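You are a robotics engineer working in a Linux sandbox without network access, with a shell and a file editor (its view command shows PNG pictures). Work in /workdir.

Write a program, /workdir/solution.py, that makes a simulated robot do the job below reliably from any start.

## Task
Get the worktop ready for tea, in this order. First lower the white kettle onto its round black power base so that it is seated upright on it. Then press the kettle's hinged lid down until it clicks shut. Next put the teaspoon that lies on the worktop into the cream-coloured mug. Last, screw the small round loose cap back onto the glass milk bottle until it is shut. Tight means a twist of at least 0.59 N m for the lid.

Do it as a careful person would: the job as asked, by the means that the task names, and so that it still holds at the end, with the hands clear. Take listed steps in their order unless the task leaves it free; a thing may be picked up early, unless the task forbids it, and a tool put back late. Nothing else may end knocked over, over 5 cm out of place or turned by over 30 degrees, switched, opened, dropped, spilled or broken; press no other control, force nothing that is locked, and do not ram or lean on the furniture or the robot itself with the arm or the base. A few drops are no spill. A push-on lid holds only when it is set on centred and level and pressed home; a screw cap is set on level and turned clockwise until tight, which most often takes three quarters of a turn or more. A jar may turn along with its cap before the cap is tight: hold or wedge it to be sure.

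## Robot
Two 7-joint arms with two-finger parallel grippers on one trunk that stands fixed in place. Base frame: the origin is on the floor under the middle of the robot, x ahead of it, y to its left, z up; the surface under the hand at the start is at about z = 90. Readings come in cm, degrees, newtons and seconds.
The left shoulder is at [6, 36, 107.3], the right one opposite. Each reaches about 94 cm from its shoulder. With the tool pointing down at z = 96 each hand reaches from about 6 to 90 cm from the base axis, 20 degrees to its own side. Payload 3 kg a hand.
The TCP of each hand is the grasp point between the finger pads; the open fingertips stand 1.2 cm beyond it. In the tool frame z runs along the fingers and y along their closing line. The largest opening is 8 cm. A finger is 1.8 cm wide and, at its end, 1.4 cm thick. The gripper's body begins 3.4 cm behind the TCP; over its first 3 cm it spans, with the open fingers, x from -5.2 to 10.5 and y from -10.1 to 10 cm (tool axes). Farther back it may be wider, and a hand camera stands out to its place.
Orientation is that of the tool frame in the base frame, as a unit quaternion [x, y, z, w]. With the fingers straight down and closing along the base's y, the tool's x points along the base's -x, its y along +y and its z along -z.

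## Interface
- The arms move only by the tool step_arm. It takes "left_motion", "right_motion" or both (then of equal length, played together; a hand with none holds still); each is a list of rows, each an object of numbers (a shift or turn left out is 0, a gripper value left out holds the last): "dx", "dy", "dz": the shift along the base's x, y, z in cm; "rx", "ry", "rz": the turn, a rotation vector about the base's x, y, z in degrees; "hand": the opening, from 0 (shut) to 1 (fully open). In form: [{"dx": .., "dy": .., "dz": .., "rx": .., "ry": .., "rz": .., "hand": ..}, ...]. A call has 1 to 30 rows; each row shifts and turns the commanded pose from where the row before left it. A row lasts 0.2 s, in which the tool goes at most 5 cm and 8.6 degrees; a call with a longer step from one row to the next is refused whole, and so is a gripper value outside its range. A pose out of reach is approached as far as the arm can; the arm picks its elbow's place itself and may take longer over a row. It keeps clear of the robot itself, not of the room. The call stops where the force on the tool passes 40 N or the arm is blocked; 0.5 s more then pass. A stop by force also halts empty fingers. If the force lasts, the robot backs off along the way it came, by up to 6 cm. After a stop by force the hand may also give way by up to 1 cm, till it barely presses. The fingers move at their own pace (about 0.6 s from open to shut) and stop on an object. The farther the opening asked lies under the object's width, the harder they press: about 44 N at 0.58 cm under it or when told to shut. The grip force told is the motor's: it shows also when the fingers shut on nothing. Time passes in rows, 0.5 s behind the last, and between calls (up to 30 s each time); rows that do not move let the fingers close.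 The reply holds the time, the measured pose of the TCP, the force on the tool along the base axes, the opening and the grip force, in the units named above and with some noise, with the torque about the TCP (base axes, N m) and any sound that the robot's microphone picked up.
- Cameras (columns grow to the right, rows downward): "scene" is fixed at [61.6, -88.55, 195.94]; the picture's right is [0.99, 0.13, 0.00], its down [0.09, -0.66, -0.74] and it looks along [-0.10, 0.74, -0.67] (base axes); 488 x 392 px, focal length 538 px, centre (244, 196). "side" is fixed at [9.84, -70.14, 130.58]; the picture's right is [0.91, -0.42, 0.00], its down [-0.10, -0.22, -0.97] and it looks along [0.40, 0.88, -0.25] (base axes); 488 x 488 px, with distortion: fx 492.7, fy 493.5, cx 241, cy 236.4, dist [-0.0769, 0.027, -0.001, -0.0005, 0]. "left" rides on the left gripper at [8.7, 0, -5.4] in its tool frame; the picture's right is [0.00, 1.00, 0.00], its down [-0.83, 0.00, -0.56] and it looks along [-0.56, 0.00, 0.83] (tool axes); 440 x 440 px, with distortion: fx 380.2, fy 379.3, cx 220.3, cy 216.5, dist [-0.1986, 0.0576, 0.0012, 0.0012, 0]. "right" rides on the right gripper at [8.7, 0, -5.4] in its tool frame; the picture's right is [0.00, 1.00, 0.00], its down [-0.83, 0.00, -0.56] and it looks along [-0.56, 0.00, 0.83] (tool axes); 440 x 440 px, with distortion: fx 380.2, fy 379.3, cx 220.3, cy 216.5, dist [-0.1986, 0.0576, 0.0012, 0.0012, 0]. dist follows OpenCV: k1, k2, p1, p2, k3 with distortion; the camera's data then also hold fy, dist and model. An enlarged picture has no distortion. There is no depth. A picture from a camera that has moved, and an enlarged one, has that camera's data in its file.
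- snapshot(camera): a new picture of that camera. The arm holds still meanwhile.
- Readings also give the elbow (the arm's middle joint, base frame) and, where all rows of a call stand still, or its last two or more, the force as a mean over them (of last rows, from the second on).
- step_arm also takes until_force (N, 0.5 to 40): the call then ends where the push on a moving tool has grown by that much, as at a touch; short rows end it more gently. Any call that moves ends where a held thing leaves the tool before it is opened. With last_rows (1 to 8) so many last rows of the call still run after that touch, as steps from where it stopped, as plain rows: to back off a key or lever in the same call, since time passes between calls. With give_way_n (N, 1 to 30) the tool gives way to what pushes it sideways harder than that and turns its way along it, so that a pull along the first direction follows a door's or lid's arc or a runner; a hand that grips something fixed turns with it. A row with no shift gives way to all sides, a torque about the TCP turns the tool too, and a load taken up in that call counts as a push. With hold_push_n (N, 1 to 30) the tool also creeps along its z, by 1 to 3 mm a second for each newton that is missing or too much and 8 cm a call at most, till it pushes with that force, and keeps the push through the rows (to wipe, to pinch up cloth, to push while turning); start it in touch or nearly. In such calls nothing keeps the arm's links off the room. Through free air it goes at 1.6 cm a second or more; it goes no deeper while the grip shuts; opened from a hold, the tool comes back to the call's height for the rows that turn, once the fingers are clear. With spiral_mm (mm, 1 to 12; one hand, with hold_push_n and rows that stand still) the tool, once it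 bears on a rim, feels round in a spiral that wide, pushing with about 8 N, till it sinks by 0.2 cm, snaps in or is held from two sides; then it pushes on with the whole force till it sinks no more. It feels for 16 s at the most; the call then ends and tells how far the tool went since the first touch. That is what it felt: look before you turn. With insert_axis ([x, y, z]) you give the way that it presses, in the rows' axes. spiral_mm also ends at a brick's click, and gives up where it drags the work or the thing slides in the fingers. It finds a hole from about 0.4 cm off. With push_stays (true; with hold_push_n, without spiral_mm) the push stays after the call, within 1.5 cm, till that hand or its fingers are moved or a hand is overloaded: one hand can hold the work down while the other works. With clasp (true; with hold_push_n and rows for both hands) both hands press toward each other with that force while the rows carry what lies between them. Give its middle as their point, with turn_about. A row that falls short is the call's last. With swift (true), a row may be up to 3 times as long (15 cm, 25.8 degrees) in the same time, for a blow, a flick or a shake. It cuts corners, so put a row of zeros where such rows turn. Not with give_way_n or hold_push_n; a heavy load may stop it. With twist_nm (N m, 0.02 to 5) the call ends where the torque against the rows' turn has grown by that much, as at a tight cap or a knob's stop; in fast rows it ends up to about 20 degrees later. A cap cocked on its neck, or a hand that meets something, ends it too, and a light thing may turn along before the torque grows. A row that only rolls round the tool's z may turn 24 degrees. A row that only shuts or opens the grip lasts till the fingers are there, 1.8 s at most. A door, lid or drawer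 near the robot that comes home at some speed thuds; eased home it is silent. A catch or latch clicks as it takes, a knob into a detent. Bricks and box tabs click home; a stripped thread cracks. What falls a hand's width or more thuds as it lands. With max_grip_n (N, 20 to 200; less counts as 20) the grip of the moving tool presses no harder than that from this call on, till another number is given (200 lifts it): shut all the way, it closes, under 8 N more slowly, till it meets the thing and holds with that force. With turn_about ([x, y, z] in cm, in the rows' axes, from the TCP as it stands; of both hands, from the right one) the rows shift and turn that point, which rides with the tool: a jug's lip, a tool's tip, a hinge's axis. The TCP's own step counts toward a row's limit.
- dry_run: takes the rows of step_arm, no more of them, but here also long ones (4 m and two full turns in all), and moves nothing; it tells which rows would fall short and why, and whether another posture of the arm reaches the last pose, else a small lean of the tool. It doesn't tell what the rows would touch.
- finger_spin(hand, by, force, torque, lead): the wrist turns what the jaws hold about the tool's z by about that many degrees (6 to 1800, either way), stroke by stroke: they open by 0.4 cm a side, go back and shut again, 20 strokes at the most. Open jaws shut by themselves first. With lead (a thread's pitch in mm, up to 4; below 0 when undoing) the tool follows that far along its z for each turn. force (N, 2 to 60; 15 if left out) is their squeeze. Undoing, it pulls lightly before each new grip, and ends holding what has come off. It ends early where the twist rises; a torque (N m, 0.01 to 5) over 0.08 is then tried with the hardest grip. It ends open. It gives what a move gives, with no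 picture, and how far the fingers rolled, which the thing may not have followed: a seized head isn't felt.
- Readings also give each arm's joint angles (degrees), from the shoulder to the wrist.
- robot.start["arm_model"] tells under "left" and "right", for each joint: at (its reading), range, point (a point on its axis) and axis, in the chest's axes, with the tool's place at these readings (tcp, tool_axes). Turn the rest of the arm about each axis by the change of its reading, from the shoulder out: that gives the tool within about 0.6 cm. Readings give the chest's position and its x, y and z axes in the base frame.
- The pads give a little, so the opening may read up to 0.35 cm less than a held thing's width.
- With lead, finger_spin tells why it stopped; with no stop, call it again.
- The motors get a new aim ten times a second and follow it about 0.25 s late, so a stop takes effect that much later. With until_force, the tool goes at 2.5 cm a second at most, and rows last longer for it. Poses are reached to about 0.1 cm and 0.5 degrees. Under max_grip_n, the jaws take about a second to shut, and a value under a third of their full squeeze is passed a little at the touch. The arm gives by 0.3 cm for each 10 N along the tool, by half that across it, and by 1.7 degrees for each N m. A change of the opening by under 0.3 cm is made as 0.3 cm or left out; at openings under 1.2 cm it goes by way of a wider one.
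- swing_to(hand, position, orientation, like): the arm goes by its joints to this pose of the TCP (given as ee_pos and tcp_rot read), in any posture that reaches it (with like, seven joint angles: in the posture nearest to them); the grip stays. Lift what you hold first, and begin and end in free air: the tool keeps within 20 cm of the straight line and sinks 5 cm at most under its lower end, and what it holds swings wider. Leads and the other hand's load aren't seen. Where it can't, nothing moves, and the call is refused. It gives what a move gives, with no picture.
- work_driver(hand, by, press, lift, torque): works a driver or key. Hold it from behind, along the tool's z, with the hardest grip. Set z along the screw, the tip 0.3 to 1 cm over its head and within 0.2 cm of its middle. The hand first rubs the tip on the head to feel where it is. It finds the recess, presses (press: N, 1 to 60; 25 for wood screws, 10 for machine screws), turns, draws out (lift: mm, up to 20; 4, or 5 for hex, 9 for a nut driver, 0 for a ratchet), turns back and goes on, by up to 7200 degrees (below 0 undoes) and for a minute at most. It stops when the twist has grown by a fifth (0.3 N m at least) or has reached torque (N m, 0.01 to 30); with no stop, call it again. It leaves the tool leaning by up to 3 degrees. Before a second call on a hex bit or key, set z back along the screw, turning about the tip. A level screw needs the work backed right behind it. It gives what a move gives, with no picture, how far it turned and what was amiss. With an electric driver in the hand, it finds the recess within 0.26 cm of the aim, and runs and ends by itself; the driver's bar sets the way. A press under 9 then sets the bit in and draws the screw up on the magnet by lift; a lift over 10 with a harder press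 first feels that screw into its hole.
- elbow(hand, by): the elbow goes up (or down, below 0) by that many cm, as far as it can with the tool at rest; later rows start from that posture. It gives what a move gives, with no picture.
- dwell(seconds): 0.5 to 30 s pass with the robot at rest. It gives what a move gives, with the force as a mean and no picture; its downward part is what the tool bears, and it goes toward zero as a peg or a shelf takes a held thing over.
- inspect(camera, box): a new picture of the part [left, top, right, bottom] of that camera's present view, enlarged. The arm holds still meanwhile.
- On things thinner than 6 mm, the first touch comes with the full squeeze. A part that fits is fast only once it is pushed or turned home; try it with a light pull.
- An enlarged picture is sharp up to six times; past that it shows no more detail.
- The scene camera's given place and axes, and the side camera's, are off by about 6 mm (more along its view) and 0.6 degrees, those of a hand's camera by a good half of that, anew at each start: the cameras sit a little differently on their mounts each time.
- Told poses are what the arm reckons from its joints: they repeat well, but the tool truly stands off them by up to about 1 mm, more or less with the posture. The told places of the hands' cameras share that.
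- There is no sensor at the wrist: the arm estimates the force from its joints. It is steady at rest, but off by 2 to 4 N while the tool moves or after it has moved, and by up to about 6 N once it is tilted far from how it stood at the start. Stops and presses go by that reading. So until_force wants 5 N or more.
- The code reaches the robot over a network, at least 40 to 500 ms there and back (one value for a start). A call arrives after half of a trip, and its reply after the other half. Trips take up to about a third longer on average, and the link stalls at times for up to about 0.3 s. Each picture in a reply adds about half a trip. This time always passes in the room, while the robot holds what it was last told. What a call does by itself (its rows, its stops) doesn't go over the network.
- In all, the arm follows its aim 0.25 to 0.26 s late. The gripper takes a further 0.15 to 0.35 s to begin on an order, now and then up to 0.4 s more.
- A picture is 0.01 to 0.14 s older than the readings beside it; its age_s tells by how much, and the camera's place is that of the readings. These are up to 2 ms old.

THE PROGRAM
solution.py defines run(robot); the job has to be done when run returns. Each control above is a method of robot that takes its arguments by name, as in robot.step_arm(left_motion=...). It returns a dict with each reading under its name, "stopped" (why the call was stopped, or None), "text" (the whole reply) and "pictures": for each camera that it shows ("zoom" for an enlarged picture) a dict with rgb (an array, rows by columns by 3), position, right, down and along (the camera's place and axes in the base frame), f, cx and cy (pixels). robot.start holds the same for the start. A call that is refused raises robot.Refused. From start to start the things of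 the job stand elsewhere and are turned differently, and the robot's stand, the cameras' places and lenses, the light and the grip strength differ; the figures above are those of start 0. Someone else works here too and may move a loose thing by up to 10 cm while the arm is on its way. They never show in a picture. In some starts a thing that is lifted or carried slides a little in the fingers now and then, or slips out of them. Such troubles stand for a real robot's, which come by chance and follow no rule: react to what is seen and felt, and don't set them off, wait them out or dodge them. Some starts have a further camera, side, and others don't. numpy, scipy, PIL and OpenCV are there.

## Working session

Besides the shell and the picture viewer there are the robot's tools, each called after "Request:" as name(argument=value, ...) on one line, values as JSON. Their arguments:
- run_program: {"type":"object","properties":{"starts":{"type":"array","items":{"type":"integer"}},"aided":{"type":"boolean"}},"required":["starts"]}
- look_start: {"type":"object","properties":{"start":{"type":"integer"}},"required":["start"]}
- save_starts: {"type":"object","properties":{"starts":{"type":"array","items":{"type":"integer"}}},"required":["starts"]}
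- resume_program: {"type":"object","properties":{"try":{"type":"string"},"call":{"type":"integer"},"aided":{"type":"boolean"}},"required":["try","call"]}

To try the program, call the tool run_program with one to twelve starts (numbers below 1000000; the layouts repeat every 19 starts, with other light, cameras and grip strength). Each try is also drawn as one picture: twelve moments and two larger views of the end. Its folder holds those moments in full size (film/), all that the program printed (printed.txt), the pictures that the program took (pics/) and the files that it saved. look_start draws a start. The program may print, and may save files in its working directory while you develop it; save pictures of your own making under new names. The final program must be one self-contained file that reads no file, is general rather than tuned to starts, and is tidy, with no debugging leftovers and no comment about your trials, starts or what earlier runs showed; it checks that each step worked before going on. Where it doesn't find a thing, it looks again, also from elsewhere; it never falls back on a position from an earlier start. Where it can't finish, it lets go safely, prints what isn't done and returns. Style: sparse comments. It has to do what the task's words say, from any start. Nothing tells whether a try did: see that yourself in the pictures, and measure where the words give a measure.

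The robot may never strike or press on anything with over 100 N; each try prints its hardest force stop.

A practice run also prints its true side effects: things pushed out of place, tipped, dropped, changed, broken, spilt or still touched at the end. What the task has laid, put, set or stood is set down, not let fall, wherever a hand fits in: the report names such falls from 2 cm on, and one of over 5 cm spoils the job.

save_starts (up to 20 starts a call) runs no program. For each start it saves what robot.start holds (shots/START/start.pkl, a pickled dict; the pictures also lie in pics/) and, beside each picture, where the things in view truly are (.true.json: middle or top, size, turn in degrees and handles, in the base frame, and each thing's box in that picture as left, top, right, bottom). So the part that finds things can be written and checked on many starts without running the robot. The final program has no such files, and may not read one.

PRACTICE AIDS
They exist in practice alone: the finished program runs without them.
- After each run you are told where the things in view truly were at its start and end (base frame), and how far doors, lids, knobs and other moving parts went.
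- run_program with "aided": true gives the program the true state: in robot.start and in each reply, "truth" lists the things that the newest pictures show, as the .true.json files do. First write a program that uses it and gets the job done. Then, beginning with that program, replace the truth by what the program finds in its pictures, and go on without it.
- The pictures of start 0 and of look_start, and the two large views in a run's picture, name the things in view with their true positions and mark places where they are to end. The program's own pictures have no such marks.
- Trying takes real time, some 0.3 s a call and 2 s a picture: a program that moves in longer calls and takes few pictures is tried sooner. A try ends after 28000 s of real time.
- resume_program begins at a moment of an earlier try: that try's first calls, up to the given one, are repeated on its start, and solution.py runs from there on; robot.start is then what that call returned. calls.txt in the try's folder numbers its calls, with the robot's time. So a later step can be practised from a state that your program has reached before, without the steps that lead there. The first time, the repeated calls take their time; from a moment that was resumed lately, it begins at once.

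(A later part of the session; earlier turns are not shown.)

```bash
cd /workdir; cat src/e_things.py src/f_find.py
```

```text
# ---------------------------------------------------------------- what the things look like

ALL, NEAR, FAR = (0, 1), (1, 0), (-1, 0)


def arc(radius, z, facing=ALL, start=0, stop=360):
    """Rows (point, tangent, normal) of a level ring; it shows where the normal faces the eye."""
    radial = heading(np.arange(start, stop, np.clip(25 / radius, 5, 10)))
    return np.c_[radius * radial + z * UP, np.cross(UP, radial), facing[0] * radial + facing[1] * UP]


def stroke(corners, step=0.5):
    points = polyline(corners, step)
    return np.c_[points, unit(np.gradient(points, axis=0)), np.zeros_like(points)]


def disc(radius, z, centre=(0, 0)):
    return np.vstack([[*centre, z] + r * radius * heading(np.arange(0, 360, step)) for r, step in ((0.5, 60), (1, 30))])


class Outline:
    """Fixed curves, and the contours of round walls (radius, z) and of tubes (x, y, z, radius)."""

    def __init__(self, curves, walls=(), tubes=()):
        self.curves = np.vstack(curves)
        self.walls = [stroke([(r, 0, z) for r, z in wall], 0.6) for wall in walls]
        self.tubes = [polyline(tube, 0.6) for tube in tubes]

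    def trace(self, eye):
        """Points and tangents of the edges that an eye at this place sees."""
        points, tangents, normals = np.split(self.curves, 3, 1)
        shown = ((eye - points) * normals).sum(-1) >= 0
        parts = [(points[shown], tangents[shown])]
        for wall, side in itertools.product(self.walls, (-1, 1)):
            radius, z, slope = wall[:, 0], wall[:, 2], wall[:, 3] / wall[:, 5]
            cosine = (radius + slope * (eye[2] - z)) / norm(eye[:2])
            radial = heading(bearing(eye) + side * np.degrees(np.arccos(cosine.clip(-1, 1))))
            shown = np.abs(cosine) < 0.95
            parts.append((level(radius[:, None] * radial, z)[shown], unit(slope[:, None] * radial + UP)[shown]))
        for tube, side in itertools.product(self.tubes, (-1, 1)):
            along, sight = unit(np.gradient(tube[:, :3], axis=0)), unit(tube[:, :3] - eye)
            across = np.cross(along, sight)
            shown = norm(across) > 0.45
            parts.append(((tube[:, :3] + side * tube[:, 3:] * unit(across))[shown], along[shown]))
        return [np.vstack(column) for column in zip(*parts)]


# A mark says how the tones at some points differ from the worktop's: their weighted sum should lie
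# nearer to the second of its levels than to the first.
Mark = namedtuple("Mark", "points weights levels")
DARK, BLUE, RED, YELLOW, ROUGH = (-1, 0, 0, 0), (0, -0.5, 1, 0), (0, 1, 0, 0), (0, -1.2, -1.5, 0), (0, 0, 0, 1)
BUSY, PLAIN = (ROUGH, (0.1, 0.5)), (ROUGH, (0.6, 0.2))

# A kind of thing, in a frame at the middle of its foot. Its key is a level curve to search for.
Kind = namedtuple("Kind", "solid outline key marks turns")


def lid_frame(angle):
    """The kettle lid's frame, at the middle of its underside, when it stands open by the angle."""
    return frame(HINGE, turn(LEFT, angle)) @ frame(-level(HINGE))


def kettle_kind(lid_angle):
    handle = [(7.0, 17.85), (9.5, 18.1), (11.55, 17.3), (12.35, 15.7), (12.55, 7.6), (11.2, 4.8), (8.4, 3.9)]
    handle = [(x, 0, z, 1.15) for x, z in handle]
    lid, is_open = lid_frame(lid_angle), lid_angle > 45
    plate = apply(lid, np.vstack([disc(5.0, 0.3), disc(2.0, 0.5), [KNOB - 0.8 * UP]]))
    switch = [(*(r * heading(-60))[:2], 2.3, 1.5) for r in (9.3, 11.3)]
    solid = Solid(cylinders=[(0, 0, 7.9, 0, 6), (0, 0, 7.4, 6, 12), (0, 0, 6.8, 12, 19.7)],
                  balls=[*polyline(handle, 1.6), *np.c_[plate, np.full(len(plate), 1.3)], *switch, (-6.8, 0, 18.6, 1.3)])
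    brim = arc(5.85, 0.1, (0, 0), 20, 340)
    curves = [np.c_[apply(lid, brim[:, :3]), brim[:, 3:6] @ lid[:3, :3].T, brim[:, 6:]], arc(7.87, 1.9, (1, 0.09))]
    curves += [arc(5.85, 19.5, ALL, 25, 140), arc(5.85, 19.5, ALL, 220, 335)] * is_open
    marks = [Mark(points, DARK, (0.25, 0.8)) for points in (polyline(handle, 1.0)[1:-1, :3], apply(lid, disc(4.5, 0.3)))]
    outline = Outline(curves, [[(7.75, 2), (7.15, 8), (6.1, 18.5)]], [handle])
    return Kind(solid, outline, arc(5.85, 19.5 if is_open else 20.0), marks, True)


def mug_kind(with_spoon):
    handle = [(x, 0, z, 0.65) for x, z in ((4.3, 7.8), (5.7, 7.9), (6.8, 6.9), (7.0, 4.6), (4.3, 2.1))]
    solid = Solid(cylinders=[(0, 0, 4.0, 0, 9.6)] + [(0, 0, 5.5, 9.5, 14.5)] * with_spoon,
                  balls=polyline(handle, 1.2) + [0, 0, 0, 0.3])
    outline = Outline([arc(3.9, 9.4), arc(3.55, 9.4), arc(3.8, 0.2, NEAR)], [[(3.9, 0.8), (3.9, 9)]], [handle])
    return Kind(solid, outline, arc(3.7, 9.5), [Mark(disc(3.0, 8.5), YELLOW, (0.04, 0.12))], True)


def bottle_kind(capped):
    solid = Solid(cylinders=[(0, 0, 3.6, 0, 10), (0, 0, 3.0, 10, 14), (0, 0, 2.3, 14, 19.2)])
    top = [arc(2.1, 19.15), arc(1.6, 19.05), arc(2.15, 18.0, NEAR)] if capped else [arc(1.8, 18.7), arc(1.9, 17.25)]
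    wall = [(3.6, 0.8), (3.62, 8.3), (3.25, 10.5), (2.62, 13), (1.9, 16.5)]
    marks = [Mark(disc(1.8, 11), (0.2, -0.5, 1, 0), (-0.02, 0.04)), Mark(arc(1.9, 18.3)[:, :3], *BUSY)]
    return Kind(solid, Outline([*top, arc(2.6, 13), arc(3.5, 0.15, NEAR)], [wall]), arc(1.9, 18.2), marks, False)


def cap_kind():
    marks = [Mark(disc(1.9, 1.1), BLUE, (0, 0.08)), Mark(disc(1.9, 1.1), *BUSY), Mark(arc(3.8, 0)[:, :3], *PLAIN)]
    outline = Outline([arc(2.1, 1.1), arc(1.6, 1.05), arc(2.17, 0.02, NEAR)])
    return Kind(Solid(cylinders=[(0, 0, 2.2, 0, 1.2)]), outline, arc(2.15, 0.8), marks, False)


def spoon_kind():
    half = [(-6.95, 0.15, 0.15), (-6.3, 0.42, 0.25), (-3, 0.3, 0.65), (0, 0.2, 1.05), (1.9, 0.15, 1.2), (2.6, 0.4, 1.0),
            (3.4, 1.15, 0.9), (4.4, 1.45, 0.85), (5.5, 1.35, 0.9), (6.5, 0.85, 1.0), (6.95, 0.15, 1.0)]
    edges = [stroke(np.array(half) * [1, side, 1], 0.35) for side in (-1, 1)]
    solid = Solid(balls=[(x, 0, 0.7, 0.7) for x in range(-6, 3)] + [(4.5, 0, 0.7, 1.5), (6, 0, 0.7, 1.1)])
    flanks = [[(-8.5, 0, 0), (-7, 1.8 * s, 0), (1, 1.8 * s, 0), (4.5, 3 * s, 0), (8.5, 0, 0)] for s in (-1, 1)]
    marks = [Mark(disc(1.1, 0.7, (4.8, 0)), *BUSY), Mark(polyline([(-6.5, 0, 0.3), (2, 0, 1.2)], 0.7), *BUSY),
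             *(Mark(polyline(flank, 1.0), *PLAIN) for flank in flanks)]
    return Kind(solid, Outline(edges), np.vstack(edges), marks, True)


def slab_kind(x, y, radius, height, blueness):
    """A thing with a rounded oblong top, whose corners have their centres at x and y."""
    corners = np.array([(x, y, height), (-x, y, height), (-x, -y, height), (x, -y, height)])
    rim = np.vstack([corner + radius * heading(np.linspace(0, 90, 6) + 90 * k) for k, corner in enumerate(corners)])
    rim = stroke(np.vstack([rim, rim[:1]]), 1.0)
    solid = Solid([[(-x - a, x + a), (-y - b, y + b), (0, height + 0.3)] for a, b in ((radius, 0), (0, radius))],
                  [(*corner[:2], radius, 0, height + 0.3) for corner in corners])
    return Kind(solid, Outline([rim]), rim, [Mark(rim[::3, :3] * [0.92, 0.92, 1], BLUE, blueness)], False)


HINGE, KNOB = np.array([6.2, 0, 19.9]), np.array([-1.3, 0, 2.7])
KINDS = {
    "basin": slab_kind(8.5, 10.2, 8.0, 14.2, (0.25, 0.75)),
    "scale": slab_kind(8.9, 6.3, 2.2, 1.7, (0.03, 0.09)),
    "timer": Kind(Solid(cylinders=[(0, 0, 3.3, 0, 6.2)]), Outline([arc(3.1, 5.3)]), arc(3.1, 5.3),
                  [Mark(disc(2.2, 5.9), RED, (0.25, 0.75))], False),
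    "kettle": kettle_kind(82),
    "base": Kind(Solid(cylinders=[(0, 0, 9.1, 0, 2.4)]), Outline([arc(8.95, 2.25), arc(7.9, 1.65)]), arc(9.0, 1.8),
                 [Mark(disc(7.0, 1.7), DARK, (0.3, 0.9))], False),
    "mug": mug_kind(False),
    "bottle": bottle_kind(False),
    "cap": cap_kind(),
    "spoon": spoon_kind(),
}

# The room's frame lies on the worktop in the corner, with x toward the back wall and y toward the left one.
DEPTH = 72.6
FURNITURE = Solid([
    [(0, 50), (-300, 50), (-90, 200)], [(-300, 50), (0, 50), (-90, 200)],           # walls
    [(-33, 0), (-170, -55), (52, 200)], [(-29, 0), (-170, -55), (50, 200)],         # cupboard and its light
    [(-38, 0), (-170, -86), (56, 200)], [(-21, 0), (-62, 0), (58, 200)],            # its handles, shelf
    [(-10, 0), (-62, 0), (41, 200)], [(-3.5, 0), (-38.5, -34.5), (12, 21)],         # brackets, plug
    [(-22, 0), (-80, -46), (0, 17)], [(-52, 0), (-170, -110), (0, 16)]])            # crockery, draining rack
WORKTOP = Solid([[(-DEPTH - 1, 0), (-300, 0), (-90, 0.5)], [(-300, 0), (-300, 0), (-90, -8)]])
ROOM_EDGES = Outline([stroke(ends, 2.0) for ends in (
    [(-DEPTH, -105, 0), (-DEPTH, 0, 0), (-1, 0, 0)], [(-0.5, -50, 0), (-0.5, 0, 0)], [(0, -50, 0.9), (0, 0, 0.9)],
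    [(0, 0, 1), (0, 0, 35)])])


# ---------------------------------------------------------------- finding things

def alignment(picture, poses, points, tangents, width):
    """Sum of how well the picture's edges run along curves set at the poses, and the count of points in view."""
    across, along, seen = picture.edges(apply(poses, points), tangents @ np.swapaxes(poses[..., :3, :3], -1, -2), width)
    return (((across - 3 * along) / (across + 3 * along + 0.012 ** 2)).clip(-0.3) * seen).sum(-1), seen.sum(-1)


def in_sight(points, eye, placed, depth=0.5):
    """Which points are not hidden from the eye by the solids."""
    steps = np.minimum(np.r_[1:10:1.0, 10:45:1.8][:, None, None], norm(eye - points)[:, None])
    return distance_to(placed, points + steps * unit(eye - points)).min(0) > -depth


def traced(picture, outline, pose, placed):
    points, tangents = outline.trace(apply(inv(pose), picture.eye))
    shown = in_sight(apply(pose, points), picture.eye, placed) if placed else slice(None)
    return points[shown], tangents[shown]


def settle(pictures, outline, pose, placed, reach, arm=0.0):
    """Slides an outline over its level until it fits; with a lever arm it may turn as well."""
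    for step in reach / 2.0 ** np.arange(1, 6):
        offsets = lattice(step, step, arm and np.degrees(step / arm))
        trials, score = pose @ upright(level(offsets), offsets[:, 2]), np.zeros(len(offsets))
        for picture in pictures:
            total, seen = picture.strength(trials, *traced(picture, outline, pose, placed),
                                           step * picture.scale(place(pose)))
            score += total / (seen + 5) * seen.mean()
        pose = trials[np.argmax(score - 1e-6 * norm(offsets))]
    return pose


def find_room(pictures):
    """The room's frame, from the worktop's front edge, the dark strip at its back and the left wall's foot."""
    angles, backs = np.meshgrid(np.arange(-70, 70.1, 1.0), np.arange(80, 150, 0.7))
    poses = upright(TOP * UP, angles.ravel()) @ frame(xyz(backs.ravel(), 0, 0))
    y = np.arange(-50, 50, 3.0)
    score = 0
    for picture in pictures:
        score += 0.6 * alignment(picture, poses, xyz(-DEPTH - 0.3, y, 0), np.tile(LEFT, (len(y), 1)), 2.2)[0]
        (top, a), (strip, _), (wall, b) = (picture.colours(apply(poses, xyz(x, y, z)))
                                           for x, z in ((-2.5, 0), (-0.3, 0.4), (0, 2.8)))
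        score += 3 * (np.clip((np.minimum(top, wall) - strip)[..., 0] / 0.5 - 0.6, 0, 1) * a * b).sum(-1)
    poses = poses[np.argmax(score)] @ frame(xyz(0, np.arange(45, 110, 0.4), 0))
    corner = stroke([(-DEPTH, 0, 0), (0, 0, 0), (0, 0, 40)], 2.0)
    score = sum(alignment(picture, poses, corner[:, :3], corner[:, 3:6], 1.4)[0] for picture in pictures)
    return poses[np.argmax(score)]


def worktop_tone(picture, room):
    tones, seen = picture.colours(apply(room, lattice(3, 5, 0, count=11) + [-37, -56, 0]))
    tones = tones[seen > 0.9] if (seen > 0.9).sum() > 5 else picture.tones[::9, ::9].reshape(-1, 4)
    return np.median(tones[tones[:, 0] >= np.percentile(tones[:, 0], 30)], 0) * [1, 1, 1, 0]


def marked(pictures, marks, poses, room):
    """How well the pictures show all the marks at each of the poses, up to 1."""
    grounds, result = [worktop_tone(picture, room) for picture in pictures], 1.0
    for points, weights, (bad, good) in marks:
        total, count = 0, 0
        for picture, ground in zip(pictures, grounds):
            tones, seen = picture.colours(apply(poses, points))
            shown = np.clip(((tones - ground) @ weights - bad) / (good - bad), 0, 1)
            total, count = total + (shown * seen).sum(-1), count + seen.sum(-1)
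        result = result * np.minimum(1, 0.15 + (total + 0.5) / (count + 1))
    return result


def candidates(chart, kind):
    """Poses at which the kind's key curve fits the chart better than nearby, and how well."""
    section = chart.section(float(kind.key[:, 2].mean().round(1)))
    best, best_yaw = np.full(chart.x.shape, -1.0), np.zeros(chart.x.shape)
    half = int(norm(kind.key[:, :2]).max() * chart.density) + 3
    for yaw in np.arange(0, 360, 4 if kind is KINDS["spoon"] else 360):
        cells = np.round(kind.key[:, :3] @ turn(UP, yaw).T * chart.density).astype(int) + half
        double = -heading(2 * (bearing(kind.key[:, 3:6]) + yaw))
        kernel = np.zeros((2 * half + 1, 2 * half + 1, 3), np.float32)
        np.add.at(kernel, (cells[:, 1], cells[:, 0]), level(double, 1) / len(cells))
        cosine, sine, views = (cv2.filter2D(image, -1, blur(kernel[..., k], 0.8), borderType=cv2.BORDER_CONSTANT)
                               for k, image in enumerate(section))
        score = (cosine + sine) / (views + 0.6)
        best_yaw[score > best] = yaw
        best = np.maximum(best, score)
    cells = np.nonzero((best == ndimage.maximum_filter(best, 7)) & (best > 0.02))
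    return chart.pose @ upright(xyz(chart.x[cells], chart.y[cells], 0), best_yaw[cells]), best[cells]


def likeness(pictures, kind, pose, others):
    """How well the edges in the pictures follow the kind's outline at the pose, up to 1."""
    total, count = 0, 0
    for picture in pictures:
        edges = traced(picture, kind.outline, pose, others + [(pose, kind.solid)])
        agreement, seen = alignment(picture, pose, *edges, 0.08 * picture.scale(apply(pose, kind.key[0, :3])))
        total, count = total + agreement, count + seen
    return total / (count + 12)


def best_turn(pictures, kind, pose, room):
    poses = pose @ upright((0, 0, 0), np.arange(0, 360, 5.0))
    score = 60.0 * len(pictures) * marked(pictures, kind.marks, poses, room)
    for picture, (k, trial) in itertools.product(pictures, enumerate(poses)):
        edges = traced(picture, kind.outline, trial, [(trial, kind.solid)])
        total, seen = alignment(picture, trial, *edges, 0.3 * picture.scale(place(pose)))
        score[k] += total - 0.25 * seen
    return poses[np.argmax(score)]


def fit(pictures, kind, pose, others, reach=0.8):
    return settle(pictures, kind.outline, pose, others + [(pose, kind.solid)], reach, 7.0 * kind.turns)


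def find(chart, kind, room, others):
    """The likeliest pose of a kind of thing on the worktop, and how sure it is, up to 1."""
    pictures, (poses, scores) = chart.pictures, candidates(chart, kind)
    spots = place(inv(room) @ poses)
    free = (spots[:, 0] > -DEPTH) & (distance_to([(room, FURNITURE), *others], place(poses) + 0.6 * UP) > 0)
    poses, scores = poses[free], scores[free]
    if not len(poses):
        return None, 0.0
    trials = poses[:, None] @ upright((0, 0, 0), np.arange(0, 360, 15.0 if kind.turns else 360))
    round_key = kind.turns and kind is not KINDS["spoon"]
    if not round_key:
        trials = trials[:, ::12]
    shown = marked(pictures, kind.marks, trials, room)
    found = []
    for k in np.argsort(-scores * shown.max(1))[:4]:
        pose = best_turn(pictures, kind, poses[k], room) if round_key else trials[k, shown[k].argmax()]
        pose = fit(pictures, kind, pose, others)
        found.append((pose, likeness(pictures, kind, pose, others) * marked(pictures, kind.marks, pose, room)))
    return max(found, key=lambda pair: pair[1])
```

```bash
cd /workdir; cat src/g_kitchen.py src/h_carry.py
```

```text
# ---------------------------------------------------------------- going about in the kitchen

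POST = (-13, 0, 7, 0, 165)
UNSEEN = Solid([[(-DEPTH - 6, 0), (-300, 0), (0, 33)]])
SURVEY = [(-56, -18, 0), (-18, -20, 0), (-58, -50, 0), (-36, -58, 0), (-58, -80, 0)]


class Kitchen:
    """What is known of the room and its things, and how the arms move and look about in it."""

    def __init__(self, rig):
        self.rig, self.kinds, self.at = rig, dict(KINDS), {}
        self.loose = ["basin", "scale", "timer", "kettle", "base", "mug", "bottle", "cap", "spoon"]
        pictures = [rig.snapshot(hand) for hand in HANDS]
        self.room = settle(pictures, ROOM_EDGES, find_room(pictures), [], 2.4, 60)

    def placed(self, *without):
        return [(pose, self.kinds[name].solid) for name, pose in self.at.items() if name not in without]

    def fixed(self, *without):
        return [(self.room, FURNITURE)] + self.placed(*without)

    def on_worktop(self, poses, margin):
        return place(inv(self.room) @ poses)[..., 0] > margin - DEPTH

    def task(self, name):
        return Task(self.kinds[name].solid, self.at[name])

    def space(self, hand, *without, opening=None, load=(), posture=None, beside=None, extra=()):
        """Room for a hand, some things left out; by default for the arms and fingers as they stand."""
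        rig, other = self.rig, partner(hand)
        beside = rig.joints(other) if beside is None else beside
        centres, radii = rig.arms[other].balls(beside[None], np.vstack([HAND_BALLS, finger_balls(8)]))
        robot = Solid(cylinders=[POST], balls=np.c_[centres[0], radii + 0.5])
        return Space(rig.arms[hand], rig.joints(hand) if posture is None else posture,
                     [*self.fixed(*without), (np.eye(4), robot), *extra], (self.room, WORKTOP),
                     rig.opening(hand) if opening is None else opening, load)

    def hands_for(self, point):
        return sorted(HANDS, key=lambda hand: norm(self.rig.arms[hand].shoulder - point))

    def reach(self, hand, plans, space=None):
        """Takes the arm to the posture of the first plan to which there is a way; gives that plan."""
        space = space or self.space(hand)
        for plan in plans[:4]:
            route = space.route(plan.posture)
            if route:
                self.rig.travel(hand, route)
                return plan
        raise Trouble(f"there is no free way for the {hand} arm")

    def park(self, *hands):
        for hand in hands:
            postures = REST + np.outer([40, 25, 10, 0], np.eye(7)[0]) * (1 if hand == "left" else -1)
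            best = postures[np.argmax(np.minimum(self.space(hand).clearance(postures), 5))]
            if np.abs(self.rig.joints(hand) - best).max() > 8:
                self.reach(hand, [Plan(0, best, 0)])

    def viewpoints(self, hand, point, distance, space, steep=(55, 88), merit=None):
        """Postures in which the hand's camera has a free view of a point."""
        n = 400
        pitch = draw(*steep, n)
        axes = turn(UP, draw(0, 360, n)) @ turn(LEFT, 90 + pitch) @ turn(UP, draw(0, 360, n))
        eyes = backed(frame(point, axes), distance * draw(0.9, 1.2, n))
        sight = point + np.linspace(0.3, 1, 14)[:, None, None] * (place(eyes) - point)
        blocks = [item for item in space.obstacles if item[1] is not UNSEEN and norm(place(item[0]) - point) > 1]
        merit = 0.4 * np.minimum(distance_to(blocks, sight).min(0), 8) + 0.02 * pitch
        return space.sift((eyes @ inv(self.rig.mounts[hand]))[:, None], merit=merit, need=2.5, thrift=0.02)

    def view(self, hand, point, distance, space=None, **options):
        space = space or self.space(hand)
        self.reach(hand, self.viewpoints(hand, point, distance, space, **options), space)
        return self.rig.snapshot(hand)

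    def recognise(self, chart, name):
        pose, score = find(chart, self.kinds[name], self.room, self.placed(name))
        if score >= self.kinds[name].least:
            self.at[name] = pose
        return score >= self.kinds[name].least

    def survey(self):
        """Looks over the whole worktop from high up, and again from elsewhere for what is missing."""
        if self.at:
            self.park(*HANDS)
        pictures, missing = [], self.loose
        for spread in (0, 6, 10):
            for point in apply(self.room, SURVEY + level(RNG.normal(0, spread, (len(SURVEY), 3)))):
                hand = self.hands_for(point)[0]
                with suppress(Trouble):
                    pictures.append(self.view(hand, point, 52, self.space(hand, extra=[(self.room, UNSEEN)])))
            self.room = settle(pictures, ROOM_EDGES, self.room, [], 1.6, 60)
            chart = Chart(pictures, self.room, (-DEPTH - 8, 6), (-125, 6), 4)
            missing = [name for name in missing if not self.recognise(chart, name)]
            if not missing:
                break
        self.park(*HANDS)

    def locate(self, name):
        """Finds a thing anew from close by."""
        if name not in self.at:
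            raise Trouble(f"the {name} is not to be found")
        height, spot = self.kinds[name].key[:, 2].mean(), upright(place(self.at[name]), yaw_of(self.room))
        hand, pictures = self.hands_for(place(spot))[0], []
        self.park(partner(hand))
        for distance in (24, 32, 40):
            pictures.append(self.view(hand, place(spot) + 0.5 * height * UP, distance + 0.8 * height))
            if self.recognise(Chart(pictures, spot, (-22, 22), (-22, 22), 5), name):
                return
        raise Trouble(f"the {name} is no longer where it was")

    def confirm(self, hand, name):
        """Checks from where the hand is that a thing still stands in its place, and measures it once more."""
        pictures, kind, others = [self.rig.snapshot(hand)], self.kinds[name], self.placed(name)
        pose = fit(pictures, kind, self.at[name], others, 0.8)
        if likeness(pictures, kind, pose, self.room, others) < 0.8 * kind.least:
            raise Trouble(f"the {name} is no longer where it was")
        self.at[name] = pose
        return pose


# ---------------------------------------------------------------- carrying upright things

# Tool poses in the thing's frame, the opening to come with, and the range of widths that mean a hold.
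Grasp = namedtuple("Grasp", "poses opening widths")
Carry = namedtuple("Carry", "grasp track posture score")


def by_handle(n):
    side = RNG.choice([-1, 1], n)
    return Grasp(tool_pose((9, 0, 18), 180 + side * draw(48, 75, n), 90, RNG.choice([-90, 90], n)), 4.6, (1.9, 3.1))


def by_rim(n):
    side = RNG.choice([-1, 1], n)
    poses = tool_pose(xyz(0, 6.05 * side, 17.9), 0, draw(-5, 30, n), RNG.choice([0, 180], n))
    return Grasp(frame(place(poses), turn(AHEAD, 5 * side) @ poses[:, :3, :3]), 4.0, (0.1, 1.0))


def by_neck(n):
    return Grasp(tool_pose((0, 0, 16), draw(0, 360, n), draw(35, 75, n), RNG.choice([0, 180], n)), 7.0, (3.2, 4.9))


def tracks(start, goal, swing, lift, bow):
    """Ways for a thing: straight up, over on a bow while it turns by swing, and straight down."""
    part = np.linspace(0, 1, 12)[:, None]
    a, b = (np.broadcast_to(point, (len(swing), 3))[:, None] for point in (place(start), goal))
    way = a + part * (b - a) + 4 * part * (1 - part) * bow[:, None, None] * np.cross(UP, b - a)
    points = np.concatenate([a, level(way, TOP + lift[:, None]), b], 1)
    part = np.r_[0, part[:, 0], 1]
    lead = RNG.normal(0, 15 + 0.15 * np.abs(swing))[:, None] * 4 * part * (1 - part)
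    return upright(points, yaw_of(start)[..., None] + swing[:, None] * part + lead)


def either_way(swing):
    """Turns of nearly a half circle may go the other way round."""
    swing = wrap(swing)
    return swing - 360 * np.sign(swing) * (np.abs(swing) > draw(110, 250, len(swing)))


def rebased(track, start, goal):
    """The track, bent a little so that it runs from the pose start to the point goal."""
    part = np.r_[0, np.linspace(0, 1, len(track) - 2), 1]
    shift = np.outer(1 - part, place(start) - place(track[0])) + np.outer(part, goal - place(track[-1]))
    return upright(place(track) + shift, yaw_of(track) + (1 - part) * wrap(yaw_of(start) - yaw_of(track[0])))


class Porter(Kitchen):
    """Takes hold of things, and carries the upright ones low over the worktop."""

    def room_around(self, name, poses):
        """The gap that a thing at each of the poses would have to all else."""
        shell = self.kinds[name].solid.shell
        return (distance_to(self.fixed(name), apply(poses, shell[:, :3])) - shell[:, 3]).min(-1)

    def carries(self, hand, name, grasp, track, merit=0.0):
        """Ranks the ways of carrying a thing, one for each pair of a grasp pose and a track."""
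        held = track @ grasp.poses[:, None]
        paths = np.concatenate([chain(backed(held[:, 0], 9), (held[:, 0], 3))[:, :-1], held,
                                blend(held[:, -1], backed(held[:, -1], 8), 3)], 1)
        poses, solid = np.pad(track, ((0, 0), (3, 3), (0, 0), (0, 0)), "edge"), self.kinds[name].solid
        space = self.space(hand, name, opening=grasp.opening)
        index = space.passable(paths, Task(solid, poses))[:1000]
        gap = self.room_around(name, track[index, 1:-1])
        fine = gap.min(1) > np.minimum(0.8, gap[:, [0, -1]].min(1).clip(0.1) - 0.3)
        index, gap = index[fine], gap[fine]
        merit = (np.broadcast_to(merit, len(track))[index] + 0.5 * np.minimum(gap, 3).mean(1) + np.minimum(gap.min(1), 2)
                 - 0.25 * (place(track)[index, 1, 2] - TOP))
        return [Carry(grasp._replace(poses=grasp.poses[index[k]]), track[index[k]], posture, score)
                for k, posture, score in space.sift(paths[index], Task(solid, poses[index]), merit, tries=1500)]

    def aim(self, hand, name):
        """Measures a thing from where the hand waits; the plan holds only if it has hardly moved."""
        planned = self.at[name]
        pose = self.confirm(hand, name)
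        if norm(place(pose) - place(planned)) > 1.5 or norm(turn_between(planned, pose)) > 12:
            raise Trouble(f"the {name} has been moved")
        return pose

    def check_hold(self, hand, name, widths):
        if not widths[0] <= self.rig.opening(hand) <= widths[1]:
            raise Trouble(f"the {hand} hand does not hold the {name}")

    def take(self, hand, name, tool, grasp):
        """Goes in to the tool pose and grips; leaves again if that fails."""
        rig, outside = self.rig, self.rig.pose(hand)
        try:
            rig.move(hand, np.array([backed(tool, 6), tool]), until_force=8)
            rig.grip(hand, 0)
            self.check_hold(hand, name, grasp.widths)
        except Trouble:
            rig.grip(hand, grasp.opening)
            rig.glide(hand, outside)
            raise

    def let_go(self, hand, opening):
        self.rig.grip(hand, opening)
        self.rig.move(hand, backed(self.rig.pose(hand), 8), 1.5, ease=3)

    def set_down(self, hand, tool, weight):
        """Lowers the load at the tool pose until it bears; tells how far above that pose this was."""
        self.rig.glide(hand, lifted(tool, -1.0), 0.2, until_force=weight + 4)
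        return place(self.rig.pose(hand))[2] - place(tool)[2]

    def carry(self, hand, plans, name, weight, last_look=None):
        """Carries a thing by the best plan; if that fails on the way, the thing is put back."""
        rig = self.rig
        rig.grip(hand, plans[0].grasp.opening)
        grasp, track, *_ = self.reach(hand, plans)
        track = rebased(track, self.aim(hand, name), place(track[-1]))
        self.take(hand, name, track[0] @ grasp.poses, grasp)
        way = track @ inv(track[0]) @ rig.pose(hand)
        try:
            rig.move(hand, way[1], 0.6, ease=3)
            rig.move(hand, way[2:-1], 1.8, 5.0, ease=6)
            self.check_hold(hand, name, grasp.widths)
            if last_look:
                shift = last_look(track[-2])
                way[-2:], track[-1] = shifted(way[-2:], shift), shifted(track[-1], shift)
                rig.move(hand, way[-2], 0.4, ease=2)
            self.at[name] = track[-1]
            return self.set_down(hand, way[-1], weight)
        except Trouble:
            here = np.argmin(norm(place(way[1:-1]) - place(rig.pose(hand))) + norm(turn_between(way[1:-1], rig.pose(hand))))
            if grasp.widths[0] <= rig.opening(hand) <= grasp.widths[1]:
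                rig.glide(hand, way[1:here + 2][::-1], 1.8, 5.0, ease=6)
                self.set_down(hand, way[0], weight)
            else:
                self.at[name] = upright(level(place(track[here + 1]), TOP), yaw_of(track[here + 1]))
            raise
        finally:
            self.let_go(hand, grasp.opening)

    def laden(self, hand, name, held):
        shell = self.kinds[name].solid.shell
        return self.space(hand, name, load=np.c_[apply(inv(held), shell[:, :3]), shell[:, 3]])

    @contextmanager
    def holding(self, hand, name, grasp, plans):
        """Picks a small thing up and gives the tool's pose in its frame; after trouble it is laid down again."""
        rig = self.rig
        rig.grip(hand, grasp.opening)
        plan = self.reach(hand, plans)
        pose = self.aim(hand, name)
        tool = pose @ grasp.poses
        above, held = lifted(tool, 8), grasp.poses
        try:
            rig.move(hand, np.array([lifted(tool, 5), lifted(tool, 0.8)]), until_force=8)
            if name == "spoon":
                self.set_down(hand, tool, 1)
                tool = lifted(rig.pose(hand), 0.12)
            rig.move(hand, tool, 0.3)
            rig.grip(hand, 0)
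            self.check_hold(hand, name, grasp.widths)
            rig.snapshot(hand)
            held = inv(pose) @ rig.pose(hand)
            del self.at[name]
            rig.move(hand, above, 1.5, ease=2)
            self.check_hold(hand, name, grasp.widths)
            yield held
        except Trouble:
            if name not in self.at and grasp.widths[0] <= rig.opening(hand) <= grasp.widths[1]:
                rig.glide(hand, lifted(rig.pose(hand), 4), 1.0, until_force=8)
                self.reach(hand, [plan], self.laden(hand, name, held))
                rig.glide(hand, lifted(tool, 1.5), until_force=6)
                self.set_down(hand, tool, 1)
                self.at[name] = pose
            rig.grip(hand, grasp.opening)
            rig.glide(hand, lifted(rig.pose(hand), 6), until_force=8)
            raise
```

```bash
cd /workdir; cat src/i_job.py
```

```text
# ---------------------------------------------------------------- the job

SEAT = 1.7
SPOON_TIP, SPOON_OPENING, SPOON_WIDTHS = np.array([7.0, 0, 1.0]), 3.0, (0.25, 1.4)
CAP_HOLD, MOUTH, TIGHT = 1.4, 19.8, 0.59
CAPPING_ROOM = Solid(cylinders=[*KINDS["bottle"].solid.cylinders, (0, 0, 5, 18.8, 23), (0, 0, 12, 22.5, 34), (0, 0, 8, 34, 60)])


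def spoon_grips(along, lean, skew=0, roll=180):
    """Tool poses in the spoon's frame, with the fingertips just over the worktop."""
    height = 0.1 + 1.2 * np.cos(np.radians(lean)) + 0.9 * np.abs(np.sin(np.radians(lean)))
    return tool_pose(xyz(along, 0, height), skew, lean, roll)


class Tea(Porter):
    home = None

    # ------------------------------------------------------------ kettle

    def seatings(self, hand, stands, n=3000):
        """Ways of carrying the kettle onto its base; stands(yaws) gives where it starts for each final yaw."""
        seat, grasp = place(self.at["base"]) + SEAT * UP, by_handle(1500)
        ends = upright(seat, yaw_of(self.room) + 180 + draw(-110, 110, 1500))[:, None]
        tools = (ends @ grasp.poses[:, None])[:, 0]
        plans = self.space(hand, "kettle", opening=grasp.opening).sift(
            chain(backed(tools, 8), (tools, 2)), Task(self.kinds["kettle"].solid, ends))
        if not plans:
            raise Trouble("the kettle's base is out of reach")
        index = RNG.choice([plan.index for plan in plans], n)
        yaws = yaw_of(ends[index, 0])
        starts = stands(yaws)
        swing = either_way(yaws - yaw_of(starts))
        track = tracks(starts, seat, swing, RNG.choice([3.8, 3.8, 7.8, 11.0], n), RNG.normal(0, 0.2, n))
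        return self.carries(hand, "kettle", grasp._replace(poses=grasp.poses[index]), track, -0.004 * np.abs(swing))

    def turnings(self, hand, n=1500):
        """Ways of turning the kettle on the worktop so that it can then be carried by its handle."""
        kettle = self.at["kettle"]

        def stands(yaws):
            poses = upright(place(kettle) + level(RNG.normal(0, 7, (4, len(yaws), 3))), yaws + RNG.normal(0, 50, len(yaws)))
            free = [(self.room_around("kettle", row) > 2.5) & self.on_worktop(row, 9) for row in poses]
            return poses[np.argmax(free, 0), np.arange(len(yaws))]

        onward = [plan for plan in self.seatings(hand, stands)
                  if self.room_around("kettle", plan.track[0]) > 2.5 and self.on_worktop(plan.track[0], 9)][:30]
        if not onward:
            return []
        goals = np.resize([plan.track[0] for plan in onward], (n, 4, 4))
        swing = either_way(yaw_of(goals) - yaw_of(kettle))
        track = tracks(kettle, place(goals), swing, RNG.choice([2.2, 3.2], n), RNG.normal(0, 0.3, n))
        merit = np.resize([plan.score for plan in onward], n) - 0.008 * np.abs(swing)
        return (self.carries(hand, "kettle", by_handle(n), track, merit)
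                or self.carries(hand, "kettle", by_rim(n), track, merit))

    def seat_kettle(self):
        hand = self.hands_for(place(self.at["base"]))[0]
        self.locate("base")
        self.locate("kettle")
        plans = self.seatings(hand, lambda _: self.at["kettle"])
        if not plans:
            plans = self.turnings(hand)
            if not plans:
                raise Trouble("there is no way to take the kettle")
            self.carry(hand, plans, "kettle", 9)
            self.locate("kettle")
            plans = self.seatings(hand, lambda _: self.at["kettle"])
        if not plans:
            raise Trouble("there is no way to carry the kettle to its base")
        print("seat", self.carry(hand, plans, "kettle", 9))
        self.confirm(hand, "kettle")
        self.loose = [name for name in self.loose if name not in ("kettle", "base")]

    # ------------------------------------------------------------ lid

    def finger_ways(self, hand, tips, spread, lid_angle, merit=0.0):
        """Paths that take the shut fingers' tips through rows of points in the kettle's frame; with their plans."""
        n = len(tips)
        axes = tool_pose((0, 0, 0), 180 + draw(-spread, spread, n), draw(15, 78, n), draw(0, 360, n))[:, None, :3, :3]
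        paths = self.at["kettle"] @ backed(frame(tips, axes), 1.0)
        task = Task(kettle_kind(lid_angle).solid, self.at["kettle"])
        return paths, self.space(hand, "kettle", opening=0).sift(paths, task, merit, 1200, thrift=0.02)

    def lid_pushes(self, hand):
        return self.finger_ways(hand, np.tile(polyline([(13, 0, 28.6), (4, 0, 28.6)], 3), (800, 1, 1)), 100, 55)

    def lid_presses(self, hand, n=1500):
        """Presses on the knob or, where that is out of reach, on the lid beside it."""
        spots = xyz(draw(-3, 2.5, n), RNG.choice([-3.6, 3.6], n), 20.4)
        spots[::3] = apply(lid_frame(0), KNOB)
        return self.finger_ways(hand, spots[:, None] + np.outer([5, 2.5, 0], UP), 180, 0, spots[:, 2] - 0.3 * spots[:, 0])

    def shut_lid(self):
        rig, hand = self.rig, self.hands_for(place(self.at["kettle"]))[0]
        rig.grip(hand, 0)
        paths, plans = self.lid_pushes(hand)
        rig.glide(hand, paths[self.reach(hand, plans).index], 0.5, until_force=7)
        self.kinds["kettle"] = kettle_kind(0)
        paths, plans = self.lid_presses(hand)
        path = paths[self.reach(hand, plans).index]
        print("press", rig.glide(hand, lifted(path[-1], -1), 0.3, until_force=7), place(rig.pose(hand)) - place(path[-1]))
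        rig.move(hand, path[0])
        print(rig.sounds.count("click"))
        self.locate("kettle")

    # ------------------------------------------------------------ spoon

    def spoon_picks(self, hand, spoons, grips, merit=0.0):
        paths = chain(lifted(spoons @ grips, 8), (spoons @ grips, 3))
        task = Task(KINDS["spoon"].solid, spoons[..., None, :, :])
        return self.space(hand, "spoon", opening=SPOON_OPENING).sift(paths, task, merit)

    def spoon_drops(self, hand, grip, posture=None, n=200):
        """Paths that stand the spoon in the mug, bowl first, and then leave it; with their plans."""
        azimuth = draw(0, 360, n)
        tips = frame(place(self.at["mug"]) + 1.6 * heading(azimuth) + 0.6 * UP, turn(UP, azimuth) @ turn(LEFT, draw(70, 82, n)))
        tools = tips @ frame(-SPOON_TIP) @ grip
        paths = chain(lifted(tools, 12), (tools, 4), (lifted(backed(tools, 4), 5), 2))
        return paths, self.space(hand, "spoon", "mug", opening=3, posture=posture).sift(paths, self.task("mug"), thrift=0.01)

    def plan_spoon(self, n=600):
        """The hand, its grip and its plan for picking the spoon up so that it can go into the mug."""
        along, lean = draw(-5, -3, n), draw(0, 45, n)
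        grips = spoon_grips(along, lean)
        merit = -0.03 * np.abs(lean - 25) - 0.4 * np.abs(along + 3.6)
        picks = [(hand, plan) for hand in HANDS for plan in self.spoon_picks(hand, self.at["spoon"], grips, merit)[:40:4]]
        options = []
        for hand, pick in picks:
            drops = self.spoon_drops(hand, grips[pick.index], pick.posture)[1]
            options += [(pick.score + drop.score, hand, grips[pick.index], pick) for drop in drops[:1]]
        return max(options, key=lambda option: option[0])[1:] if options else None

    def spoon_shifts(self, n=2000):
        """The hand and its plans for laying a hemmed-in spoon where it can be gripped well."""
        spoon = self.at["spoon"]
        goals = upright(place(spoon) + level(RNG.normal(0, 12, (n, 3))), draw(0, 360, n))
        goals = goals[(self.room_around("spoon", goals) > 4) & self.on_worktop(goals, 10)]
        for hand in self.hands_for(place(spoon)):
            plans = self.spoon_picks(hand, goals, spoon_grips(-3.6, 25))[:40]
            if plans:
                ends, skew = np.resize(goals[[plan.index for plan in plans]], (n, 4, 4)), draw(-35, 35, n)
                grasp = Grasp(lifted(spoon_grips(draw(-2, 1.5, n), draw(-55, 55, n), skew, RNG.choice([0, 180], n)), 0.2), 4.0, SPOON_WIDTHS)
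                swing = wrap(yaw_of(ends) - yaw_of(spoon) - skew)
                track = tracks(spoon, place(ends), swing, np.full(n, 3.0), RNG.normal(0, 0.2, n))
                plans = self.carries(hand, "spoon", grasp, track, -0.03 * np.abs(skew))
            if plans:
                return hand, plans
        raise Trouble("there is no way to take the spoon")

    def put_spoon(self):
        rig = self.rig
        for name in ("mug", "spoon"):
            self.locate(name)
        self.park(*HANDS)
        choice = self.plan_spoon()
        if not choice:
            self.carry(*self.spoon_shifts(), "spoon", 0)
            self.locate("spoon")
            self.park(*HANDS)
            choice = self.plan_spoon()
        if not choice:
            raise Trouble("there is no way to get the spoon into the mug")
        hand, grip, pick = choice
        with self.holding(hand, "spoon", Grasp(grip, SPOON_OPENING, SPOON_WIDTHS), [pick]) as held:
            paths, plans = self.spoon_drops(hand, held)
            path = paths[self.reach(hand, plans, self.laden(hand, "spoon", held)).index]
            mug = self.at["mug"]
            path = shifted(path, place(self.aim(hand, "mug")) - place(mug))
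            self.check_hold(hand, "spoon", SPOON_WIDTHS)
            rig.move(hand, np.array([path[0], lifted(path[4], 1.5)]), 1.0, until_force=6)
            print("spoon", self.set_down(hand, path[4], 1))
            rig.grip(hand, SPOON_OPENING)
            rig.move(hand, path[5:], 1.0, ease=2)
        self.kinds["mug"] = mug_kind(True)
        self.loose.remove("spoon")
        rig.snapshot(hand)

    # ------------------------------------------------------------ bottle

    def holds(self, hand, stands, merit):
        """Paths on which a hand takes the bottle's body at each of the stands, with their plans."""
        n = len(stands)
        tools = backed(tool_pose(lifted(stands, draw(5, 7.5, n))[:, :3, 3], draw(0, 360, n), draw(82, 91, n), 180), 0.6)
        paths = chain(backed(tools, 9), (tools, 3))
        task = Task(CAPPING_ROOM, stands[:, None])
        return paths, self.space(hand, "bottle", opening=8).sift(paths, task, merit=merit, tries=1500)

    def cap_picks(self, hand, **setting):
        tools = tool_pose(place(self.at["cap"]) + CAP_HOLD * UP, np.arange(0, 360, 10.0))
        paths = chain(lifted(tools, 8), (tools, 3))
        return paths, self.space(hand, "cap", "bottle", opening=6.5, **setting).sift(paths, self.task("cap"))

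    def twists(self, hand, stand, sweep, **setting):
        """Paths that come down on the bottle's mouth and turn clockwise by the sweep, with their plans."""
        rolls = np.arange(0, 360, 10.0)[:, None] - np.r_[0, 0, np.arange(0, sweep + 1, 20.0)]
        heights = np.r_[MOUTH + 5, MOUTH + 2.5, np.full(rolls.shape[1] - 2, MOUTH)]
        paths = tool_pose(place(stand) + heights[:, None] * UP, rolls)
        return paths, self.space(hand, "bottle", "cap", opening=5.6, **setting).sift(paths, thrift=0.008)

    def bottle_moves(self, start, goal, n=500):
        """The hand and its plans for carrying the bottle from one pose to another."""
        for hand in self.hands_for((place(start) + place(goal)) / 2):
            swing = wrap(yaw_of(goal) - yaw_of(start)) + draw(-8, 8, n)
            track = tracks(start, place(goal), swing, RNG.choice([1.5, 3.2, 3.2], n), RNG.normal(0, 0.25, n))
            plans = self.carries(hand, "bottle", by_neck(n), track)
            if plans:
                return hand, plans
        return None

    def plan_capping(self):
        """A stand for the bottle at which one hand can hold it and the other can screw the cap on."""
        bottle, n = self.at["bottle"], 1200
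        stands = self.room @ frame(xyz(draw(6 - DEPTH, -44, n), draw(-100, -20, n), 0))
        stands = upright(place(stands), yaw_of(bottle))
        stands = np.concatenate([stands[self.room_around("bottle", stands) > 3], np.tile(bottle, (80, 1, 1))])
        stands = stands[norm(place(stands) - place(self.at["cap"])) > 13]
        way = norm(place(stands) - place(bottle))
        options = []
        for holder in HANDS:
            paths, plans = self.holds(holder, stands, 3.0 * (way == 0) - 0.03 * way)
            best = {plan.index: plan for plan in plans[::-1]}
            options += [(plan.score, holder, plan, paths[plan.index]) for plan in best.values()]
        for _, holder, plan, path in sorted(options, key=lambda option: -option[0])[:60]:
            stand, capper = stands[plan.index], partner(holder)
            posture = self.rig.arms[holder].solve(path[-1:], plan.posture[None])[0][0]
            setting = {"beside": posture, "extra": [(stand, KINDS["bottle"].solid)]}
            if self.twists(capper, stand, 160, beside=posture)[1] and self.cap_picks(capper, **setting)[1]:
                move = way[plan.index] > 0 and self.bottle_moves(bottle, stand)
                if move is not None:
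                    return holder, plan, path, stand, move
        raise Trouble("there is no place where the bottle can be capped")

    def screw(self, hand, start, sweep):
        """Turns the cap in strokes from the tool pose start, until the wrist feels that it is tight."""
        rig, axis = self.rig, frame(place(self.at["bottle"]))
        twists, strain = [], 0
        for _ in range(int(900 // sweep) + 1):
            turned = 0
            while turned < sweep - 3:
                easy = len(twists) < 4 or max(twists[-3:]) - np.median(twists[:8]) < 0.25
                step = min(15 if easy else 5, sweep - turned)
                goal = axis @ upright((0, 0, 0), -step) @ inv(axis) @ rig.pose(hand)
                rig.move(hand, goal, 1, 5 if easy else 2.5, **({"hold_push_n": 6} if easy else {}))
                turned, strain = turned + step, strain + step * (not easy)
                twists.append(rig.read[hand + "_wrist_torque"][2])
                print("twist", turned, twists[-1], place(rig.pose(hand)), rig.opening(hand), rig.read[hand + "_force"])
                if twists[-1] - np.median(twists[:8]) > TIGHT + 0.25 or strain > 90:
                    return max(twists) - np.median(twists[:8])
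            rig.grip(hand, 5.6)
            rig.move(hand, axis @ upright((0, 0, 0), np.linspace(0, sweep, 9)[1:]) @ inv(axis) @ rig.pose(hand), 1, 8)
            rig.grip(hand, 0)
        return 0

    def cap_bottle(self):
        rig = self.rig
        for name in ("cap", "bottle"):
            self.locate(name)
        self.park(*HANDS)
        if self.home is None:
            self.home = self.at["bottle"]
        holder, plan, path, stand, move = self.plan_capping()
        capper = partner(holder)
        if move:
            self.carry(*move, "bottle", 4)
            self.park(capper)
        rig.grip(holder, 8)
        self.reach(holder, [plan])
        tool = shifted(path[-1], place(self.aim(holder, "bottle")) - place(stand))
        self.take(holder, "bottle", tool, Grasp(None, 8, (6.5, 7.6)))
        try:
            paths, plans = self.cap_picks(capper)
            if not plans:
                raise Trouble("there is no way to take the cap")
            grip = inv(self.at["cap"]) @ paths[plans[0].index, -1]
            with self.holding(capper, "cap", Grasp(grip, 6.5, (3.9, 4.6)), plans[:1]) as held:
                for sweep in (310, 260, 160):
                    paths, plans = self.twists(capper, self.at["bottle"], sweep)
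                    if plans:
                        break
                path = paths[self.reach(capper, plans, self.laden(capper, "cap", held)).index]
                self.at["cap"] = rig.pose(capper) @ inv(held)
                bottle = self.confirm(capper, "bottle")
                cap = self.confirm(capper, "cap")
                del self.at["cap"]
                tool = shifted(rig.pose(capper), level(place(bottle) - place(cap)))
                tool = frame(level(place(tool), TOP + MOUTH), tool[:3, :3])
                rig.move(capper, lifted(tool, 2), 1.0)
                rig.snapshot(capper)
                print("cap", self.set_down(capper, tool, 2))
                print("tight", self.screw(capper, tool, sweep))
                rig.grip(capper, 5.6)
                rig.move(capper, lifted(rig.pose(capper), 6))
            self.loose.remove("cap")
            rig.snapshot(capper)
            self.park(capper)
        finally:
            self.let_go(holder, 8)

    def return_bottle(self):
        if norm(place(self.at["bottle"]) - place(self.home)) > 2:
            self.park(*HANDS)
            move = self.bottle_moves(self.at["bottle"], self.home)
            if not move:
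                raise Trouble("there is no way to put the bottle back")
            self.carry(*move, "bottle", 4)


def run(robot):
    tea = Tea(Rig(robot))
    steps = [(tea.seat_kettle, True), (tea.shut_lid, False), (tea.put_spoon, True), (tea.cap_bottle, True), (tea.return_bottle, False)]
    for step, look_first in steps:
        for attempt in range(3):
            try:
                if look_first or attempt:
                    tea.survey()
                step()
                break
            except Trouble as trouble:
                print("TROUBLE", step.__name__, trouble)
    tea.park(*HANDS)
```

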